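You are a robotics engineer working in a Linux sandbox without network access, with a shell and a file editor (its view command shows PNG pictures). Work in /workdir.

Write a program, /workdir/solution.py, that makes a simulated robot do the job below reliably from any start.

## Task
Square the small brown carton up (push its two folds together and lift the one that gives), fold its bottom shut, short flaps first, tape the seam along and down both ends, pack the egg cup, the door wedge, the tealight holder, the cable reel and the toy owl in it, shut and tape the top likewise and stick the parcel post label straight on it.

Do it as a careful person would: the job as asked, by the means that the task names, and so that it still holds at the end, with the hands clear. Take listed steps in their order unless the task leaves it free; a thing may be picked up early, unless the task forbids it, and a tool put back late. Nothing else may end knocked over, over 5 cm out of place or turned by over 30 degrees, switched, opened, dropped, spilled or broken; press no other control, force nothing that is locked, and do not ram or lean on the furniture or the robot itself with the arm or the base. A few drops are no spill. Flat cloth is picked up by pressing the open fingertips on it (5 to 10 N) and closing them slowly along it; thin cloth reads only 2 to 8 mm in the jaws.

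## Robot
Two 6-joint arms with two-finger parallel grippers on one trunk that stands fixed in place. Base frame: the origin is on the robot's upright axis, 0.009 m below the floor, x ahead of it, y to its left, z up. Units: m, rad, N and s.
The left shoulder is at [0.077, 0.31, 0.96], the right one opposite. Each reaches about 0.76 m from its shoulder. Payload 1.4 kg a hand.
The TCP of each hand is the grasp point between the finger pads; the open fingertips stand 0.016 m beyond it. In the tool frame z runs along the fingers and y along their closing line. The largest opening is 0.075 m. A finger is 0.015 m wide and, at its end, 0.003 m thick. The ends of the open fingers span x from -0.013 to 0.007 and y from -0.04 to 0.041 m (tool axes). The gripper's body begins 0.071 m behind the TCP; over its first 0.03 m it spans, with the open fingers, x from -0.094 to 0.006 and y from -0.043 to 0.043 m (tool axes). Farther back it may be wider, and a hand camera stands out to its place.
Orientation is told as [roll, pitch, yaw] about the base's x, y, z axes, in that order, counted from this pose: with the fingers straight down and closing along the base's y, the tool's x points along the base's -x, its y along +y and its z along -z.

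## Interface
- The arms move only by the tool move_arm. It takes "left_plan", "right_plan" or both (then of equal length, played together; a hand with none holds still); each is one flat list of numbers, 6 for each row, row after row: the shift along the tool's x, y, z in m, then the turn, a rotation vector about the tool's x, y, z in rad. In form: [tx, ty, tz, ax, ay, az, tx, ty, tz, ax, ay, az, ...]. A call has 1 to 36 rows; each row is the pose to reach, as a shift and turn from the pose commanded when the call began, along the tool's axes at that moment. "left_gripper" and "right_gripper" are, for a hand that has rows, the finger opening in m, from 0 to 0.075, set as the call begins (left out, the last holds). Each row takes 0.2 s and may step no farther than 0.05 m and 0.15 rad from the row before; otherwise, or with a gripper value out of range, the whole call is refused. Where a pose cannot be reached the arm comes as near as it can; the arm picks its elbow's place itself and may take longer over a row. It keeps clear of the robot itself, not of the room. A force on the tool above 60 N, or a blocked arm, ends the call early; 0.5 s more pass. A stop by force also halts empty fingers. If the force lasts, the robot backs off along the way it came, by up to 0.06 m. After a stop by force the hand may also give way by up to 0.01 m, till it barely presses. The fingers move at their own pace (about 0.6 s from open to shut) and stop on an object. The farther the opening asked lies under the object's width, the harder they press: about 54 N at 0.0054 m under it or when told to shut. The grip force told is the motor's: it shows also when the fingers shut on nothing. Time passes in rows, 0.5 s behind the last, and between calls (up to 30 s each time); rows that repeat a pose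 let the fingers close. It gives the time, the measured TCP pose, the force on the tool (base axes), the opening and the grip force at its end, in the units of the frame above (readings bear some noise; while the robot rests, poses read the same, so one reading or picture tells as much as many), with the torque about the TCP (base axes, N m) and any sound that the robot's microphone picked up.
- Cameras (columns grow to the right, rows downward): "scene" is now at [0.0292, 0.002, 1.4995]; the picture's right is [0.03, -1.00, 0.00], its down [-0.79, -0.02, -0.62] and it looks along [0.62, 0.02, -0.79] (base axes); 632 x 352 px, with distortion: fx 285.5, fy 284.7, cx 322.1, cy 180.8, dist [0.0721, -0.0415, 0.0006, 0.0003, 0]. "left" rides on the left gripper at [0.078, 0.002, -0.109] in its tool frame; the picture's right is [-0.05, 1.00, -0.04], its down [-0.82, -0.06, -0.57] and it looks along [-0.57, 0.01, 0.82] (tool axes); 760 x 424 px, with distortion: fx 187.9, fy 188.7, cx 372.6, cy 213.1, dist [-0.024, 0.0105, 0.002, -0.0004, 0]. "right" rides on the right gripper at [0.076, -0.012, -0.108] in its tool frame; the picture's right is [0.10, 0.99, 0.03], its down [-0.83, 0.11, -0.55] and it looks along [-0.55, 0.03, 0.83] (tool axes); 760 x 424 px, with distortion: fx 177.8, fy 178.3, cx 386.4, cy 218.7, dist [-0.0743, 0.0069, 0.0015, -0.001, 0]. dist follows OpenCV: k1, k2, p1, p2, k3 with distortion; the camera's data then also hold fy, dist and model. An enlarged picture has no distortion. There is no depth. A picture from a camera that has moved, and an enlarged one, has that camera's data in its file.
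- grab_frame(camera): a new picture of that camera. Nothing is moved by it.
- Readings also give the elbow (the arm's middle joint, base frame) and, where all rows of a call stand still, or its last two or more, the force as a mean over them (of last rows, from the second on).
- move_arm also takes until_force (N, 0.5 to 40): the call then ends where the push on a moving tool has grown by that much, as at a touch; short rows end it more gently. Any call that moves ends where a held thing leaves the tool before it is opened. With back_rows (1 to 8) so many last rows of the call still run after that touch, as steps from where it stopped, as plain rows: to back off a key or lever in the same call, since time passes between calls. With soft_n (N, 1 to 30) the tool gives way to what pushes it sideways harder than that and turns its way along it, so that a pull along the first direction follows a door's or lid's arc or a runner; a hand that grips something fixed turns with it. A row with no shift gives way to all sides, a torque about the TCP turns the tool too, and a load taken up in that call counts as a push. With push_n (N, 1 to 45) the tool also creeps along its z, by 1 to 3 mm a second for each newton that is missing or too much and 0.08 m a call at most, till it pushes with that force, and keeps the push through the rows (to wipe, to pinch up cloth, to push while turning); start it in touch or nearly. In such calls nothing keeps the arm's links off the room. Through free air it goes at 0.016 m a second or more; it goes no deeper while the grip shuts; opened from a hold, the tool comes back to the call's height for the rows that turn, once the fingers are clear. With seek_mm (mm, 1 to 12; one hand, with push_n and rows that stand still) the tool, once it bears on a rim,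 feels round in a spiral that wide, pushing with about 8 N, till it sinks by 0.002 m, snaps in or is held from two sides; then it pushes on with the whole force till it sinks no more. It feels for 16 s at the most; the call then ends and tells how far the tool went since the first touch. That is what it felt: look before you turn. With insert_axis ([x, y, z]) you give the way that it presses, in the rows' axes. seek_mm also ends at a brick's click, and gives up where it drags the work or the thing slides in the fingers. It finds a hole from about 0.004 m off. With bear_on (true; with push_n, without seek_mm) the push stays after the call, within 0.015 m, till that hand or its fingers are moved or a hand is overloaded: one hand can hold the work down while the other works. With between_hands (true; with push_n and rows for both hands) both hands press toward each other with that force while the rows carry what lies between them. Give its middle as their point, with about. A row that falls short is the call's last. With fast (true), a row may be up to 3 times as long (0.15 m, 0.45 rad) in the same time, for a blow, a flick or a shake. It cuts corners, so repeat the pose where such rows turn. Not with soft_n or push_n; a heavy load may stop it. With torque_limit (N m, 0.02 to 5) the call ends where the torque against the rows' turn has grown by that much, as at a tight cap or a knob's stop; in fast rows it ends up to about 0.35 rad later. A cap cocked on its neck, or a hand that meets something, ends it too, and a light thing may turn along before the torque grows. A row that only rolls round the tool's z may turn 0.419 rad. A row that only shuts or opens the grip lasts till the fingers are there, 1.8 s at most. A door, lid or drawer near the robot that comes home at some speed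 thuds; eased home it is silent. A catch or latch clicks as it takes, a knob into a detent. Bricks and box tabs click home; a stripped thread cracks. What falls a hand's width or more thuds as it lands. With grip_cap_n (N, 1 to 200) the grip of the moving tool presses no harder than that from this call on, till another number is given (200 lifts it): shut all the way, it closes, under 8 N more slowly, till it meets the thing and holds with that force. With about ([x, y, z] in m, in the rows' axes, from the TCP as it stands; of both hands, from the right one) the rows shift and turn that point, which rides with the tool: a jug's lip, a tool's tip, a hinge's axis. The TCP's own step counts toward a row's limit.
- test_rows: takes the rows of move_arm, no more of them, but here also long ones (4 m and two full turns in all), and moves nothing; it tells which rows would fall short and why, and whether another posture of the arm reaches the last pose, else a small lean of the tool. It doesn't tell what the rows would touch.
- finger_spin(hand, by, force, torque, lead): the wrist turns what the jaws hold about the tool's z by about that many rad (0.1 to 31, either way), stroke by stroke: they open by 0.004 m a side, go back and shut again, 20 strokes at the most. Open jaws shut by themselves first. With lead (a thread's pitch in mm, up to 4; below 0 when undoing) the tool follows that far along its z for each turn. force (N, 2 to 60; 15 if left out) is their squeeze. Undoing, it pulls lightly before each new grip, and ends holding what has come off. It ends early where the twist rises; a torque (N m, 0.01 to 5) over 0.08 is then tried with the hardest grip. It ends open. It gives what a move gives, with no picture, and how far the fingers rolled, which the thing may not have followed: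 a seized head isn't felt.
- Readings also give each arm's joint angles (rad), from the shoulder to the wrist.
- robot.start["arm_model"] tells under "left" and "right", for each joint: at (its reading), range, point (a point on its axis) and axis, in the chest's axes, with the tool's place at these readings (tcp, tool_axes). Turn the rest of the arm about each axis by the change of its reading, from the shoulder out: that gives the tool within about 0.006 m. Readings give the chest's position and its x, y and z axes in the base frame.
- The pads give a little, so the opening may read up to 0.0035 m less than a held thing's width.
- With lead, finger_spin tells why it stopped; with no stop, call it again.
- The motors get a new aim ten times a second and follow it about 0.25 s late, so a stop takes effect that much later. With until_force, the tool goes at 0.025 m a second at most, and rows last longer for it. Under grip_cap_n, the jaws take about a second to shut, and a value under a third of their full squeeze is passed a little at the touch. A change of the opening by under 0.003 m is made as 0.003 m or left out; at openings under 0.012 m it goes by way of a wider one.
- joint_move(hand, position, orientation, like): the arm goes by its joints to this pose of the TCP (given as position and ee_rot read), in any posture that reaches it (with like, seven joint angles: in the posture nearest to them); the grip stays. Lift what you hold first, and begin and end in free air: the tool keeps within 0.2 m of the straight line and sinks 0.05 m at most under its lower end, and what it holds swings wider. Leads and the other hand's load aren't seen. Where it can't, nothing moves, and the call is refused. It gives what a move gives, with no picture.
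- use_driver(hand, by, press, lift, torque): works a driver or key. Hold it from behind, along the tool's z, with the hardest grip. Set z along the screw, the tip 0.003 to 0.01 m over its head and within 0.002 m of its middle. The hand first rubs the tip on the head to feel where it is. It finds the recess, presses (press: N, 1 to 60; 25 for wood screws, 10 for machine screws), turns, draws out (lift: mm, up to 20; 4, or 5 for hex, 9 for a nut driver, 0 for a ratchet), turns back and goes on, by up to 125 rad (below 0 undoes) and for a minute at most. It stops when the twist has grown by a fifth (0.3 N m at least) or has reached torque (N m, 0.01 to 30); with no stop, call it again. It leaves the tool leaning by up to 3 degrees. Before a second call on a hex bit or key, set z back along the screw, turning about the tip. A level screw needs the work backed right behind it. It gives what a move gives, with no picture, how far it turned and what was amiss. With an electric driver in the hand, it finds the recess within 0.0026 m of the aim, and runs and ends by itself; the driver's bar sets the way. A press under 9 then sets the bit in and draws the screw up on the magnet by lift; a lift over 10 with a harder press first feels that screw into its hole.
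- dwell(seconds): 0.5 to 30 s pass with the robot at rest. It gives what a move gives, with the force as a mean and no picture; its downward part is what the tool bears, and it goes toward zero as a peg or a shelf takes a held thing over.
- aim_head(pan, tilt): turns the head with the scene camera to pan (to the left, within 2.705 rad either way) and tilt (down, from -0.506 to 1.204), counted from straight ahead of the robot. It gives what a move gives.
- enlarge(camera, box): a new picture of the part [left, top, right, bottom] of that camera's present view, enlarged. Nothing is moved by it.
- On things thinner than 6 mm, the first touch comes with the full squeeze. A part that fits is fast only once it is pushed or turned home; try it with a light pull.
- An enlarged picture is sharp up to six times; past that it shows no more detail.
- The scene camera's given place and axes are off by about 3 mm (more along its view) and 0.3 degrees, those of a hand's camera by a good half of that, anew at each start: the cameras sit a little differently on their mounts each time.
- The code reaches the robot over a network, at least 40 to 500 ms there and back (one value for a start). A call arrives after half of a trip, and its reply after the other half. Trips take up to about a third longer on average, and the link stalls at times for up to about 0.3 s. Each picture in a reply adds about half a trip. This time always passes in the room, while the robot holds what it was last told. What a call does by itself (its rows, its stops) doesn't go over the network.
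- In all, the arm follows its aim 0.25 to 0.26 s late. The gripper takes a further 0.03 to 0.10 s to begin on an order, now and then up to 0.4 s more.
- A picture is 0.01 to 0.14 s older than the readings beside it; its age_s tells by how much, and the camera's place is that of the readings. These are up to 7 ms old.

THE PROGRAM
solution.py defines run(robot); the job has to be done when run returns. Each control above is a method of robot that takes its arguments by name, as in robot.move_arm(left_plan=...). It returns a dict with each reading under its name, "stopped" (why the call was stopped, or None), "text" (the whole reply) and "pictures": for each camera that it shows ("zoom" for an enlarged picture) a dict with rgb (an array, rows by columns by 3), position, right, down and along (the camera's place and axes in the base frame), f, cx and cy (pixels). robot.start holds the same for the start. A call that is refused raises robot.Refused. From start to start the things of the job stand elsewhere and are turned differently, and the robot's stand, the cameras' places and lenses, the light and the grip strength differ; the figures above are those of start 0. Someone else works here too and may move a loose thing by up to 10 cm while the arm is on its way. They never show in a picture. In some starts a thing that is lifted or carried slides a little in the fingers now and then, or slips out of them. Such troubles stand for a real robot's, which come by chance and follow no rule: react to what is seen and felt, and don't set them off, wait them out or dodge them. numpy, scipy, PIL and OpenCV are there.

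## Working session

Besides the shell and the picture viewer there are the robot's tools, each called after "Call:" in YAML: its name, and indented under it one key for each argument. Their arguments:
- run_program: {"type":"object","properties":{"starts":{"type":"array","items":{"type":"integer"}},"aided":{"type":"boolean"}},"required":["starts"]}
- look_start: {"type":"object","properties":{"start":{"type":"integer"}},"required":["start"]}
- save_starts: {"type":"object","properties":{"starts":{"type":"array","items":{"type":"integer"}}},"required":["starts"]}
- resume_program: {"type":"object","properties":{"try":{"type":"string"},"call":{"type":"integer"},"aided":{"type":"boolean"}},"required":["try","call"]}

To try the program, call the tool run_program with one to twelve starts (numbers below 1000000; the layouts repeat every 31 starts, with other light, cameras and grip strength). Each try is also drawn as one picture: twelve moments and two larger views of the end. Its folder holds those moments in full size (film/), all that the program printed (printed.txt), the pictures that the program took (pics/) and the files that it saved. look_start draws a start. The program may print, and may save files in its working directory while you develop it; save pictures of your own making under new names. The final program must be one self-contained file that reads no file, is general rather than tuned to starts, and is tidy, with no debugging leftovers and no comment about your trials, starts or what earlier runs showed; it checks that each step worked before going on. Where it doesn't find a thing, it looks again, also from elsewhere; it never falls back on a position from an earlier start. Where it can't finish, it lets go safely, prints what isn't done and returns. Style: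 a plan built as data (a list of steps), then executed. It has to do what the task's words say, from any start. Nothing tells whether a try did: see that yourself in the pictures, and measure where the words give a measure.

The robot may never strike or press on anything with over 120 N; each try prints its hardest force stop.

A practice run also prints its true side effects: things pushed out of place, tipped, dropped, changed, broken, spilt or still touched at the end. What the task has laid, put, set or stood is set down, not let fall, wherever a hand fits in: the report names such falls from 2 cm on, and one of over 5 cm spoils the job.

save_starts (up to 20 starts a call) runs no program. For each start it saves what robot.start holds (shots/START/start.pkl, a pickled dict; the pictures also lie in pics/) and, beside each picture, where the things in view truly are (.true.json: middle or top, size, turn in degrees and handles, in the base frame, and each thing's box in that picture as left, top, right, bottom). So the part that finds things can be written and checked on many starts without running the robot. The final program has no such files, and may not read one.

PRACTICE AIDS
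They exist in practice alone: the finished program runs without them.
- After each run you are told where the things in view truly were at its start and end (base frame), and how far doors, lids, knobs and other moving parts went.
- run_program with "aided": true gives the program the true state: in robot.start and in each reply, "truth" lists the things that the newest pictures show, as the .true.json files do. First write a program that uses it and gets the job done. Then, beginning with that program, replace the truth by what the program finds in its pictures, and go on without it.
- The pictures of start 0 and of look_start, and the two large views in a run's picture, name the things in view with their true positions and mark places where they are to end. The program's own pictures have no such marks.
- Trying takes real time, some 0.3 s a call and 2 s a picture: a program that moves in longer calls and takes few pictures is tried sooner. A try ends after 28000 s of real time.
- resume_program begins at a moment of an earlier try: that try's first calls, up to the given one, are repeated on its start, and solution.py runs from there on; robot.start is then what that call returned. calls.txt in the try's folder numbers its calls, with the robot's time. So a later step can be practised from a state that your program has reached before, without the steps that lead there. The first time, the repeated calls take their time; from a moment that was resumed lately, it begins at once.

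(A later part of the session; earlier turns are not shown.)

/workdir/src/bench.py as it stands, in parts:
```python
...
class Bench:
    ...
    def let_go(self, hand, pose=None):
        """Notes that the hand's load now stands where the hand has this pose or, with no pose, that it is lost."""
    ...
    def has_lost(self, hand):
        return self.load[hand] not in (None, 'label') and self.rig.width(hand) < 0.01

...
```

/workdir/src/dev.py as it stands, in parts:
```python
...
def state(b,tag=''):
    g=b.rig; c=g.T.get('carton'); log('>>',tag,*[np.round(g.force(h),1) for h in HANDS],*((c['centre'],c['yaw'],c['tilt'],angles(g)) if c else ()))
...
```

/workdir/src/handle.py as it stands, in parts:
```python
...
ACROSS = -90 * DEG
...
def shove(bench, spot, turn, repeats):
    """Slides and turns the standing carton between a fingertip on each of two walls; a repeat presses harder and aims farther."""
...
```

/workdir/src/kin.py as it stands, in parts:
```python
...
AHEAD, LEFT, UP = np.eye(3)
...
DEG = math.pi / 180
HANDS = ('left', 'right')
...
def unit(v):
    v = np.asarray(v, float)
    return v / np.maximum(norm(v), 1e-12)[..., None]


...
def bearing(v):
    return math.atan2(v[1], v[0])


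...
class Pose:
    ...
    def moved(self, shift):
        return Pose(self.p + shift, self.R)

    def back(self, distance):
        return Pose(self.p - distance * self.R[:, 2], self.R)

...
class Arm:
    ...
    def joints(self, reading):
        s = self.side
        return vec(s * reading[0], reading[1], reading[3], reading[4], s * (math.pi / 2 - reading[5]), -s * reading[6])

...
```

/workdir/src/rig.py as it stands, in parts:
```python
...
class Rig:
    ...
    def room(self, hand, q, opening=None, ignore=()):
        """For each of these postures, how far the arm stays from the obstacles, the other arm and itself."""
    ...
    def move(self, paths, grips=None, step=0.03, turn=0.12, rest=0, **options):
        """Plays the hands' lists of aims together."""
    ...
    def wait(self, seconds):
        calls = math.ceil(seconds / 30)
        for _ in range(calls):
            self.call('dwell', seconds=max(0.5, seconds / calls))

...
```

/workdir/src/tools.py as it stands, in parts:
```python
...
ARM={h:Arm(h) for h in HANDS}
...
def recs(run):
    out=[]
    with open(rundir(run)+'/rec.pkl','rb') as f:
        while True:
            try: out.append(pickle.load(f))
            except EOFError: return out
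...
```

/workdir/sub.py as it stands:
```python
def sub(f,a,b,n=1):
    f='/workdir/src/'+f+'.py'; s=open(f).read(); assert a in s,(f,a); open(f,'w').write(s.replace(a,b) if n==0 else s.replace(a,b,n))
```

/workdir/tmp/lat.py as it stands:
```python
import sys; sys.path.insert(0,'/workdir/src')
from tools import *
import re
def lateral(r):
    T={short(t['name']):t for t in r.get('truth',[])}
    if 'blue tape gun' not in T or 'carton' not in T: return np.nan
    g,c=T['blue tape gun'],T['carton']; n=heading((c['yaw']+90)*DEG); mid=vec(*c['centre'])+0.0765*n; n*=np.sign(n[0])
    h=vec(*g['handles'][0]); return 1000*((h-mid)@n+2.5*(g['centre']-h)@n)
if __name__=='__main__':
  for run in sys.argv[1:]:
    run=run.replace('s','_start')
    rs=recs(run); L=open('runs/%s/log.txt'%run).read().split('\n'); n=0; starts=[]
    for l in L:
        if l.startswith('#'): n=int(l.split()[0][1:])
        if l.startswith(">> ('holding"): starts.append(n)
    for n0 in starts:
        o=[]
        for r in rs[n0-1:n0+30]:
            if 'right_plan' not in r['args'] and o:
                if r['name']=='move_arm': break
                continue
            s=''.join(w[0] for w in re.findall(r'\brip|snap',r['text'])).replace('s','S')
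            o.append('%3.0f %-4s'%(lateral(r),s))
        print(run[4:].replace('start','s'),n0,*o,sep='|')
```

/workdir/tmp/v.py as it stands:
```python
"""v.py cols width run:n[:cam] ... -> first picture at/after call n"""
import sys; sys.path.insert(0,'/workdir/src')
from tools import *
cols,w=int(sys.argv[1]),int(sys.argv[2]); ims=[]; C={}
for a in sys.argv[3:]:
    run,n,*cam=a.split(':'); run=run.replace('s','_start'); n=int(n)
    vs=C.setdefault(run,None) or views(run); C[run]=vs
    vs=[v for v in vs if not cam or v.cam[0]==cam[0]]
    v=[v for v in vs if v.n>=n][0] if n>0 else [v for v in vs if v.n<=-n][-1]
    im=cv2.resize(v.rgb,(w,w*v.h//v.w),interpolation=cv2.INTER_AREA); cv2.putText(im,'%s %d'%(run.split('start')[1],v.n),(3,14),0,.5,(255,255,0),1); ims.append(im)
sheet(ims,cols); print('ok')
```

```bash
cd /workdir; cat > tmp/t.py <<'E'
import sys; sys.path.insert(0,'/workdir/src')
from tools import *
for s in (0,10,13,15,16,19,2,23,5,7,8,9):
    out=[];t0=None;last=None
    for r in recs('065_start%d'%s):
        if 'clock' in r: c=r['clock']
        for t in r.get('truth',[]):
            if t['name'].endswith('left wall'):
                if t['now']>128: t0=c; out=['%.0f'%t['now']]
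                elif t0 and c-t0<110 and (last is None or abs(t['now']-last)>.5): out.append('%.0fs:%.1f'%(c-t0,t['now'])); last=t['now']
    print(s,*out[:14])
E
python3 tmp/t.py
```

```text
0 135 4s:92.5 32s:90.8 36s:89.1 43s:88.4 101s:86.4
10 135 4s:92.8 29s:89.1 34s:85.7 92s:84.4
13 135 4s:92.8 29s:91.1 34s:79.9 67s:81.7 89s:82.7
15 135 4s:92.8 36s:89.9 42s:89.3 70s:87.7 101s:86.9
16 135 4s:92.7 30s:91.9 35s:88.6 99s:86.8
19 135 4s:92.6 31s:91.1 36s:87.4 75s:85.5
2 135 4s:92.6 27s:89.5 32s:86.3 88s:85.1
23 135 4s:92.8 29s:91.9 34s:86.4 40s:85.7 70s:84.3
5 135 4s:92.7 26s:89.3 32s:80.0 94s:84.2
7 135 4s:92.8 28s:93.4 34s:86.6 69s:92.7 91s:91.2
8 135 4s:92.6 27s:89.8 32s:88.4 81s:87.8 86s:86.5
9 135 4s:92.7 32s:91.7 38s:88.4 43s:87.4 69s:81.0 97s:84.7
```

```bash
cd /workdir
sed -n '/XXXXX a flap/,$p' runs/065_start16/log.txt | grep -v "enlarge\|^carton" | cut -c1-260 | head -12; A='[lr]bf' ./lg 065_start16 175 | grep gain | tail -6 | sed 's/\[0\.3.*90 / /'; python3 - <<'E'
import sys; sys.path.insert(0,'src')
from tools import *
R=recs('065_start16'); k=[i for i,r in enumerate(R) if 'out of reach' in r['text']][0]
for r in R[k-3:k+1]:
    if 'clock' in r: print(r['n'],*[np.round(ARM[h].joints(r[h+'_joint angles']),2) for h in HANDS])
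E
python3 tmp/v.py 1 700 065s16:-190:s
```

```text
XXXXX a flap does not give call 185
>>  [0.5 2.6 0. ] [ 0.  -2.3 -2.7] [0.363, -0.161, 0.871] -91.0 90 bbf:-3 btf:1? bw:89 fbf:-1 ftf:0? lbf:159 ltf:1 lw:90 rbf:139 rtf:0 rw:90
#187 move_arm t=509.6 
     r [0.4517 -0.2231 0.9335 | 2.2 -21.0 96.8] F[1.3, 0.2, -0.7] w0.0000
     !! right hand out of reach, approached as far as the arm can: row 9 (row 9: the arm would meet the other arm; short by 0.007 m and 0.0 rad)
XXXXX the move was stopped: out of reach call 187
>>  [ 0.5  2.4 -0. ] [ 0.   0.  -0.3] [0.363, -0.161, 0.871] -91.0 90 bbf:-3 btf:1? bw:89 fbf:-1 ftf:0? lbf:159 ltf:1 lw:90 rbf:92 rtf:0 rw:90
#189 move_arm t=511.0 
     r [0.4517 -0.2234 0.9359 | 2.2 -20.9 96.8] F[-0.2, 0.7, 0.0] w0.0000
     !! right hand out of reach, approached as far as the arm can: row 3 (row 3: the arm would meet the other arm; short by 0.01 m and 0.0 rad)
XXXXX the move was stopped: out of reach call 189
>>  [ 0.5  2.4 -0. ] [ 0.   0.1 -0. ] [0.363, -0.161, 0.871] -91.0 90 bbf:-3 btf:1? bw:89 fbf:-1 ftf:0? lbf:159 ltf:1 lw:90 rbf:89 rtf:0? rw:90
>> 4.9 5.7 gain 1.50 [1 1 2] [0.2 2.1 -1.4] [0.2 -1.5 -1.6]  lbf=140 rbf=120
>> 4.9 4.4 gain 1.50 [4 -1 0] [0.2 2.1 -1.4] [0.2 -1.5 -1.6]  lbf=140 rbf=120
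>> 5.5 6.0 gain 1.50 [1 -7 6] [0.6 2.4 -2 ] [-0.1 -2 -3.5]  lbf=155 rbf=132
>> 5.5 4.8 gain 1.50 [-2 6 -1] [0.6 2.4 -2 ] [-0.1 -2 -3.5]  lbf=155 rbf=132
>> 5.9 6.0 gain 1.50 [0 -11 8] [0.5 2.6 0 ] [0 -2.3 -2.7]  lbf=159 rbf=139
>> 5.9 5.3 gain 1.50 [0 3 -4] [0.5 2.6 0 ] [0 -2.3 -2.7]  lbf=159 rbf=139
184 [-0.77  0.95  0.84  0.99 -0.21 -0.65] [0.09 0.5  1.52 1.1  0.43 1.53]
185 [-0.81  1.07  0.62  1.16 -0.09 -0.64] [0.13 0.52 1.49 1.15 0.33 1.61]
187 [-0.81  1.07  0.62  1.16 -0.08 -0.64] [0.16 0.52 1.33 1.31 0.35 1.59]
ok
```

```bash
cd /workdir && cat > tmp/e.py <<'E'
from sub import sub
sub('fold', "for _ in range(3 * last):", "for _ in range(4 * last):")
sub('main', '''    rig = bench.rig
    for hand in reversed(HANDS):
        if bench.has_lost(hand):
            bench.let_go(hand)
        if rig.room(hand, rig.joints(hand)[None], None, ('arm', 'stand'))[0] < 0.02:
            pose = rig.pose(hand).moved(-0.015 * unit(rig.aim[hand].force))
            rig.move({hand: [rig.pose(hand), pose, pose.back(0.02).moved(0.07 * UP)]}, step=0.012)
''', '''    rig = bench.rig

    def lift(hand):
        if bench.has_lost(hand):
            bench.let_go(hand)
        if rig.room(hand, rig.joints(hand)[None], None, ('arm', 'stand'))[0] < 0.02:
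            pose = rig.pose(hand).moved(-0.015 * unit(rig.aim[hand].force))
            rig.move({hand: [rig.pose(hand), pose, pose.back(0.02).moved(0.07 * UP + rig.random.normal(0, rig.whim / 30, 3))]}, step=0.012)

    try:
        lift('right')
    finally:
        lift('left')
''')
sub('handle', "def shove(bench, spot, turn, repeats):", "def shove(bench, spot, turn, repeats=0, stagger=0.0):")
sub('handle', "5 + 0.6 * repeats, 0.025)", "5 + 0.6 * repeats, 0.025, stagger)")
sub('fold', '''def fold_short_flaps(''', '''def straighten(bench):
    """Squeezes the carton toward its longer diagonal till it is square; else the short flaps would jam between the long ones."""
    for count in range(3):
        carton = bench.carton
        skew = carton.corner - 90 * DEG
        if abs(skew) < 3.2 * DEG:
            return
        shove(bench, bench.spot, ACROSS - bearing(carton.pose.R[:, 0]), stagger=math.copysign(0.012 + 0.006 * count, skew))
        state(bench, 'straightened')  # DEV


def fold_short_flaps(''')
sub('fold', '''PINCHES)
    carton = bench.carton

    def bent''', '''PINCHES)
    straighten(bench)
    carton = bench.carton

    def bent''')
sub('square', "rig.wait(90)", "rig.wait(210)")
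E
PYTHONPATH=. python3 tmp/e.py; A='[fb]bf' ./lg 065_start0 150 | grep -v '^gun\|^item\|^carton\|^ true' | sed -n '/===== tape the bottom seam from one end attempt 0/,/attempt 4/p' | grep -v "^hover\|^take\|^choose" | awk '/attempt 1/{s=1} /attempt 3/{s=0} !s' | head -30; grep "^bias\|^calib" runs/065_start0/log.txt; python3 tmp/lat.py 065s0 | head -12
```

```text
===== tape the bottom seam from one end attempt 0 call 211 t 650.3 cpu 27
grasp [-21.3 8.7 7.7] 0.022
fine [-0.4 -0.5 1.9] 0.0001
>> ('holding', ([-0.0793, -0.0065, -0.011])) [-0.6 0.5 -22.4] [-1.5 -0.1 -0.3] [0.409, -0.198, 0.875] -87.0 90 bbf=90 fbf=90
held [-112 0 0 108 -1 0] 0.87
 !! heard: rip
>> [0.110 0.002 -0.025] [-0.5 -0.8 -21.7] [-0.5 5.1 -1 ] [0.408, -0.189, 0.875] -87.0 90 bbf=90 fbf=90
 !! heard: rip
>> [0.108 -0.001 -0.044] [-0.5 -0.8 -21.7] [1.9 6.1 -2.4] [0.406, -0.172, 0.875] -87.0 90 bbf=90 fbf=90
 !! heard: rip
>> [0.103 0.010 0.023] [-0.5 1 -23.6] [1.1 0.5 -2.7] [0.405, -0.161, 0.875] -86.0 90 bbf=90 fbf=90
 !! heard: rip
>> [0.116 -0.030 -0.034] [-0.6 0.8 -23.1] [1.7 2.4 -5.3] [0.405, -0.161, 0.875] -86.0 90 bbf=90 fbf=90
XXXXX the roller has slipped off the edge call 232
>> [-0.6 0.8 -23.1] [1.7 2.4 -5.3] [0.405, -0.161, 0.875] -86.0 90 bbf=90 fbf=90
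 !! heard: snap
===== tape the bottom seam from one end attempt 3 call 298 t 872.2 cpu 34
steer 0.6 l 1,0 r 2,2
grasp [-9.3 -1.7 -0.5] 0.009
fine [-1.2 -0.5 0.8] 0.0001
>> ('holding', ([-0.0807, -0.0029, -0.010])) [-0.4 -0.9 -21.8] [-1.7 -0.1 0 ] [0.399, -0.192, 0.875] -89.0 90 bbf=90 fbf=90
held [-111 0 0 109 0 0] 0.82
 !! heard: rip
>> [0.108 0.001 -0.024 ] [-0.2 -1.9 -21.4] [0.1 5.1 -1.8] [0.399, -0.18, 0.875] -89.0 90 bbf=90 fbf=90
 !! heard: rip
>> [0.110 0.001 -0.041] [-0.2 -1.8 -21.3] [2.6 6.3 -3 ] [0.399, -0.167, 0.875] -88.0 90 bbf=90 fbf=90
 !! heard: rip
>> [0.101 0.008 0.020] [0.1 -0.5 -22.8] [2.4 0.7 -4.1] [0.397, -0.154, 0.875] -88.0 90 bbf=90 fbf=90
 !! heard: rip
>> [0.115 -0.033 -0.040] [0.1 -1.2 -22.8] [-0.4 1.7 -2.1] [0.397, -0.154, 0.875] -88.0 90 bbf=90 fbf=90
bias [ 3.6  2.6 -3.2]
calib left [-0.6  0.4  1.  -0.3  0.5 -1. ] [11.2  7.7  0.6  0.2  0.8  2.1] 0.73
calib right [ 0.   0.4  0.9 -1.5 -0.9  1.6] [ 2.2  5.3  3.8 -0.5  1.4  0.5] 0.79
s0|227|  9     | -1 r   | -2 r   | -0 r   |-41 r   |-54 S   
s0|280|  8     | -3 r   | -4 r   |  2 r   |-48     |-61 S   
s0|323|  7     | -1 r   | -4 r   | -2 r   |-44 r   |-57 S   
s0|366|  9     | -5 r   | -8 r   | -7     |-54     |-64 S   
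s0|410|  4     | -3 r   |-10 r   | -9 r   |-59 S   |-70     
s0|453|  8     | -5 r   | -6 r   | -4 r   |-55 S   |-64     
s0|495| 12     | -4 r   | -6 r   | -1 r   |-47 rS  |-57     
```

```bash
cd /workdir && ls && wc -l src/*.py && cat mk && cat dry && grep -n "wrapf" src/fake.py | head -30
```

```text
dry
exp
lg
mk
mont.py
old
pics
runs
shots
solution.py
src
start0
sub.py
tmp
zs
   207 src/bench.py
    44 src/carry.py
   110 src/dev.py
    57 src/fake.py
   380 src/find.py
   129 src/fold.py
   185 src/handle.py
     1 src/head.py
   248 src/kin.py
   106 src/label.py
    79 src/main.py
   129 src/pack.py
   263 src/rig.py
   201 src/see.py
   141 src/square.py
   199 src/tape.py
    78 src/tools.py
   143 src/touch.py
  2700 total
#!/usr/bin/env python3
"""mk [final] [STOP=n] [FAILS=n] [SOFT=a,b] [RESUME=run:call] [EXTRA=exp/x.py] -> solution.py"""
import sys,re
o=dict(a.split('=',1) for a in sys.argv[1:] if '=' in a); final='final' in sys.argv
parts=['head','kin','rig','see','find','touch','bench']+([] if final else ['dev'])+['handle','square','fold','carry','tape','pack','label','main']
out=[]
for n in parts:
    out.append(''.join(l for l in open(f'/workdir/src/{n}.py') if '# LOCAL' not in l and not(final and '# DEV' in l)).strip('\n')+'\n')
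s=out[0]+'\n\n'.join(out[1:])
if not final:
    r=o.get('RESUME'); r=r and (r.split(':')[0],int(r.split(':')[1]))
    if r: s=s.replace('Bench(Rig(robot))','Bench(type("R",(),dict(robot=robot)))')
    s+='\nSTOP,FAILS,SOFT,RESUME=%s,%s,%r,%r\n'%(o.get('STOP',99),o.get('FAILS',99),[x for x in o.get('SOFT','').split(',') if x],r)
    s+='_run=run\ndef run(robot):\n    try: _run(robot)\n    except SystemExit: pass\n    except Exception:\n        import traceback; log(traceback.format_exc()); print("CRASH")\n    robot.aim_head(pan=2.6,tilt=-.5)\n'
    if 'EXTRA' in o: s+=open(o['EXTRA']).read()
open('/workdir/solution.py','w').write(s); compile(s,'solution.py','exec')
#!/bin/bash
# [LIM=steer limit CL=choice limit] dry [starts]: kinematic dry runs of solution.py; lists costly choices and failures
export OMP_NUM_THREADS=1 OPENBLAS_NUM_THREADS=1
S=${@:-$(seq 0 30)}
echo $S | tr ' ' '\n' | xargs -P2 -I{} sh -c 'rm -f /workdir/tmp/fake{}/log.txt; python3 /workdir/src/fake.py {} 2>&1 | tail -4 | cut -c1-150 > /workdir/tmp/dry{}.txt'
python3 - $S <<'P'
import sys,re,os
for s in sys.argv[1:]:
    last=open(f'tmp/dry{s}.txt').read().strip().split('\n')[-1]; out=[]; step=''
    if 'no data' in last: continue
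    for l in open(f'tmp/fake{s}/log.txt'):
        l=re.sub(r'np.float64|\| -?180.0 -?0.0','',l.strip()); l=re.sub(r'(\.\d\d)\d+',r'\1',l); l=re.sub(r' +',' ',l)
        m=re.match(r'choose (?!grip_for).*?\] ([\d.]+)|squaring.* ([\d.]+)$|label plan \(+([\d.]+)',l)
        if l.startswith('====='): step=' '.join(l.split()[1:5])
        elif m and float(m.group(m.lastindex))>float(os.environ.get('CL',1.5)): out.append(l.replace('choose ',''))
        elif l.startswith('steer') and float(l.split()[1])>float(os.environ.get('LIM',20)) or re.search('^XXXXX|Error|^SOFT',l): out.append(step+': '+l)
    print(last.split(' sim')[0] if not out and ' sim' in last else last,*[chr(10)+'  '+o[:150] for o in list(dict.fromkeys(out))[:6]])
P
47:def wrapf(name,f):
51:wrapf('shove',lambda b,s,t,r: W.update(taped=rot(UP,t)@W['taped'])); wrapf('lay_strip',lambda b: W.update(taped=b.carton.pose.R[:,0])); wrapf('is_packed',lambda *a: True)
56:    wrapf('half_turn',drop); g['PLAN'][:]=[(s[0],g['half_turn']) if s[1].__name__=='half_turn' else s for s in g['PLAN']]
```

```bash
cd /workdir && cat src/tape.py
```

```text
from carry import *  # LOCAL

# ---------------------------------------------------------------- taping

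ROLLER, ROLLER_RADIUS = vec(0.235, -0.033, 0), 0.0125


def carrying(lean, roll=0, side=-1):
    """The hand on the gun's handle, with its camera toward the roller (side 1) or away from it."""
    return Pose([0.037 + 0.007 * side, 0, -0.006 * abs(math.cos(roll * DEG))], rot(AHEAD, roll * DEG) @ axes(leaning(AHEAD, lean * DEG), side * AHEAD))


TAPING = carrying(5, 0, 1)


def take_gun(bench, grasp):
    take_up(bench, 'right', 'tape gun', bench.find_gun, lambda gun: gun * grasp, 0.032 if abs(grasp.R[2, 1]) > 0.7 else 0.023, 200)


def gun_grasps(rig, gun):
    """The cost and best grasp for each way of holding the gun; the hand may come rolled, as the handle settles square in the jaws."""
    options = {(lean, face + roll, side): abs(lean - 10) / 100 + abs(roll) / 25
               for lean in range(-35, 46, 10) for face, most in ((0, 32), (90, 22), (180, 32), (270, 22))
               for side in (1, -1) for roll in np.linspace(-most, most, 9)}
    costs = rate(rig, 'right', options, lambda *o: [before(gun * carrying(*o), gap) for gap in (0, 0.07)], 0.05,
                 [gun_boxes(gun)[1:] + rig.obstacles['table']] * 2, ('tape gun', 'table', 'arm')).reshape(-1, 9)
    return costs.min(1), [list(options)[9 * k + best] for k, best in enumerate(costs.argmin(1))]


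def gun_stops(bench):
    """Free places for the gun, at any turn and on any side on which it lies firmly."""
    for yaw, lying in itertools.product(np.arange(12) * 30 * DEG, GUN_SIDES[:3]):
        gun = level_pose(*-0.07 * heading(yaw), yaw) * lying
        spot = bench.free_spot(vec(0.42, -0.52), 0.06, 0.13, ['tape gun'], gun.at(GUN_BALLS[::2, :3]))
        yield gun.moved(vec(*spot, bench.level))


def lies_at(gun, place):
    return norm(gun.p - place.p) < 0.025 and gun.angle_to(place) < 10 * DEG


def move_gun(bench, place):
    """Lays the gun at this place; where one grasp does not suit both ends, it is laid down and taken anew on the way."""
    rig = bench.rig
    for _ in range(5):
        if lies_at(bench.find_gun(), place):
            return
        stops, rated = [], []
        for more in ([bench.gun, place], gun_stops(bench)):
            stops += more
            rated += [gun_grasps(rig, stop) for stop in stops[len(rated):]]
            costs = np.array([cost for cost, _ in rated])
            legs = (costs[:, None] + costs).min(-1) + 2
            if legs[0, 1] < 5.5:
                break
        onward = np.where(np.arange(len(stops)) == 1, 0, np.minimum(legs[:, 1], (legs + legs[:, 1]).min(1)))
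        stop = 1 + (legs[0] + onward)[1:].argmin()
        hold = (costs[0] + costs[stop]).argmin()
        log('choose move_gun', stop, stops[stop], vec(*rated[0][1][hold]), vec(*rated[stop][1][hold]).tolist(), '%.2f' % (legs[0, stop] - 3), np.round([costs[0, hold], legs[0, 1], onward[stop]], 1))  # DEV
        take_gun(bench, carrying(*rated[0][1][hold]))
        lay_down(bench, 'right', stops[stop] * carrying(*rated[stop][1][hold]))
        bench.gun = stops[stop]  # DEV
        rig.park()
    raise Failed('the tape gun does not stay where it is laid')


def gun_place(bench, grasps, left_limit):
    """A place for the gun, right of this limit, where the hand can take it in these grasps; gives its cost too."""
    def place(x, y, yaw):
        return level_pose(x, y, bench.level + GUN_HEIGHT, yaw * DEG)

    def unfit(gun):
        inset = bench.table.local(gun.at([(0.057, 0, 0), (0.129, 0.0265, 0), (0.15, 0, 0)]))[:, :2].min()
        leftmost = max(box.corners()[:, 1].max() for box in gun_boxes(gun))
        return 20 * shortfall(inset, 0.075) + 10 * shortfall(left_limit - leftmost, 0.09) + abs(bearing(gun.R[:, 0]) + 2) / 10

    options = itertools.product(np.arange(0.28, 0.6, 0.02), np.arange(-0.76, -0.48, 0.02), range(-130, -40, 8))
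    best, cost = choose(bench.rig, 'right', {option: unfit(place(*option)) for option in options},
                        lambda *o: [(place(*o) * grasp).moved(z * UP) for grasp in grasps for z in (0, 0.07)],
                        0.05, None, ('tape gun', 'table', 'carton', 'arm'))
    return place(*best), cost


def lay_gun_aside(bench):
    """Clears the flat carton's right fold, if possible with the gun lying ready for taping."""
    bench.squaring_place = squaring_place(bench)
    limit = min(fold.at(right_fold(0))[1] for fold in (left_fold(bench), bench.squaring_place))
    place, cost = gun_place(bench, [TAPING, carrying(15)], limit)
    bench.gun_rest = place if cost < 1.5 else None
    move_gun(bench, bench.gun_rest or gun_place(bench, [carrying(25)], limit)[0])


def lay_gun_ready(bench):
    bench.gun_rest = bench.gun_rest or gun_place(bench, [TAPING, carrying(15)], bench.packing_spot[1] - 0.12)[0]
    move_gun(bench, bench.gun_rest)


def put_gun_back(bench):
    rig = bench.rig
    rig.obstacles['its place'] = gun_boxes(bench.gun_home)
    spot = bench.free_spot(bench.carton.pose.p, 0.16, 0.11, ['carton'])
    del rig.obstacles['its place']
    set_carton(bench, spot, bearing(bench.carton.pose.R[:, 0]))
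    rig.park()
    move_gun(bench, bench.gun_home)


def present_grasp(bench):
    """How the gun sits in the jaws. If it has swung far, the table is to straighten it as it is laid back."""
    bench.confirm_load('right')
    hand = bench.rig.pose('right')
    grasp = see_grasp(bench.rig.look('right'), bench.view_of(hand.at(0.13, 0, 0), 0.42), bench.level, hand, TAPING)
    bench.hold('right', 'tape gun', bench.gun * grasp)
    bench.taken['right'] = bench.gun * Pose(grasp.p, TAPING.toward(grasp, 0.4).R)
    require(grasp.angle_to(TAPING) < 10 * DEG and norm(grasp.p - TAPING.p) < 0.018, 'the tape gun has slid in the hand')
    return grasp


def holding_shut(lid, height, force, turn, tilt):
    """The left hand with a fingertip on each long flap."""
    toward = rot(UP, turn * DEG) @ lid.R[:, 0]
    return Aim(fingertips(lid.at(-0.068, 0, height), leaning(toward, tilt * DEG), -toward), -force * UP)


def rolling(lid, grasp, along, height, lean, push=0.0, press=0.0):
    """The right hand with the roller's axle at this place over the seam. The wrist's play draws it aside as it presses."""
    way, across = -lid.R[:, 0], lid.R[:, 1]
    x = rot(-across, lean * DEG) @ -UP
    R = np.column_stack([x, np.cross(x, across), -across])
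    gun = Pose(lid.at(along, 0.003 + press / 1000, height) - R @ ROLLER, R)
    return Aim(gun * grasp, push * way - press * UP, grasp.local(ROLLER))


def press_shut(bench, hold):
    """Presses the flaps down and sees where that leaves the carton."""
    rig, carton, lid = bench.rig, bench.carton, bench.carton.lid()
    stages = [(0.045, 0), (0.03, 10), (0.002, 18), (0.002, 25)] if carton.flaps[1, NEAR] < 80 * DEG else [(0.002, 0), (0.002, 23)]
    rig.move({'left': [holding_shut(lid, *stage, *hold) for stage in stages]}, step=0.01, rest=1)
    state(bench, ('holding', np.round(lid.local(rig.pose('left').at(TIP)), 4)))  # DEV
    require(lid.local(rig.pose('left').at(TIP))[2] < 0.025, 'the flaps do not go down')
    shut = carton.folded(dict.fromkeys(range(4), 90))
    seen, share = fit_carton(bench.view_of(shut.pose.p, 0.42), bench.level, shut)
    log('held', np.round(lid.local(seen.lid().at([(-.11, 0, 0), (.11, 0, 0)])).ravel() * 1000), '%.2f' % share)  # DEV
    bench.expect(shut.at(seen.pose) if share > 0.4 else shut, carton)


def lay_strip(bench):
    """The left hand holds the flaps shut while the gun rolls up the right end and along the seam, past its middle."""
    rig, lid = bench.rig, bench.carton.lid()
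    wall, corner, push = Carton.LENGTH / 2 + Carton.BOARD + ROLLER_RADIUS, 0.103, 6.5
    hold, _ = choose(rig, 'left', {(turn, tilt): abs(turn) / 60 + abs(tilt - 40) / 50 for turn in (0, 10, 20, 30) for tilt in (35, 45, 55, 65)},
                     lambda *o: [holding_shut(lid, height, 0, *o) for height in (0.075, 0)], 0.06, None, ('carton', 'arm'))
    bring(rig, {'left': holding_shut(lid, 0.075, 0, *hold), 'right': rolling(lid, TAPING, wall + 0.025, -0.032, -25)}, {'left': 0.06, 'right': None})
    bench.confirm_carton()
    grasp = present_grasp(bench)
    press_shut(bench, hold)
    lid, held = bench.carton.lid(), rig.aim['left']

    def roll(*stages):
        """Gives where the roller gets to. The left hand takes up most of its push."""
        aims = [rolling(lid * Pose(bench.lane * LEFT), grasp, *stage) for stage in stages]
        rig.move({'right': aims, 'left': [Aim(held, held.force - aim.force * (0.65, 0.65, 0)) for aim in aims]}, step=0.008, turn=0.06, rest=2)
        state(bench, np.round(lid.local((rig.pose('right') * grasp.inv()).at(ROLLER)), 4))  # DEV
        return lid.local(rig.pose('right').at(grasp.local(ROLLER)))

    for stages in ([(wall, -0.034, -25), (wall, -0.034, -25, push)], [(wall, -0.06, -25, push)]):
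        lid = lid * Pose(np.clip(roll(*stages)[0] - wall, -0.02, 0.01) * AHEAD)
    roll((wall, -0.006, -25, push), (wall - 0.003, 0.006, -25, 3), (wall - 0.01, 0.02, -20), (corner, 0.016, -10))
    for _ in range(3):
        along, _, height = roll((corner, 0.016, -5), (corner, ROLLER_RADIUS, 0), (corner, ROLLER_RADIUS, 0, 1, push + 1.5))
        require(height > -0.004, 'the roller has slipped off the edge')
        aside = see_ribbon(bench.view_of(lid.at(corner, 0, 0), 0.2), bench.level, lid * Pose([along, 0, 2 * ROLLER_RADIUS]))
        log('aside %.0f lane %.0f' % (1000 * aside, 1000 * bench.lane))  # DEV
        bench.lane = np.clip(bench.lane - 0.8 * aside, -0.02, 0.02)
        if abs(aside) < 0.006:
            break
    roll((-0.03, ROLLER_RADIUS, 0, 1, push + 1.5))
    roll((-0.03, 0.03, -5), (-0.01, 0.145, -25))
    rig.move({'left': [eased(held), eased(held, 0.07)]}, step=0.012)


def tape_end(bench):
    """Tapes the right end and its half of the seam, and looks at the strip from the head and the right hand."""
    rig = bench.rig
    rig.park()
    lay_gun_ready(bench)
    set_carton(bench, bench.spot, ACROSS, 0.035)
    rig.park()
    take_gun(bench, TAPING)
    lay_strip(bench)
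    lay_down(bench, 'right', bench.gun_rest * TAPING)
    rig.park()
    carton = bench.find_carton()
    lid = carton.lid()
    require(taped(bench.view, bench.level, lid, np.outer(np.linspace(-0.005, 0.105, 12), AHEAD)).all(), 'the tape has not stuck all along the seam')
    end = vec(*[(Carton.LENGTH / 2 + Carton.BOARD, 0, -z) for z in (0.013, 0.021, 0.029, 0.037)])
    close = bench.hand_view('right', lid.at(np.vstack([end + 0.07 * LEFT, end - 0.07 * LEFT])), unit(lid.R[:, 0] + UP), carton.panels())
    rig.park()
    require(taped(close, bench.level, lid, end).all(), 'the tape has not stuck to the end')
```

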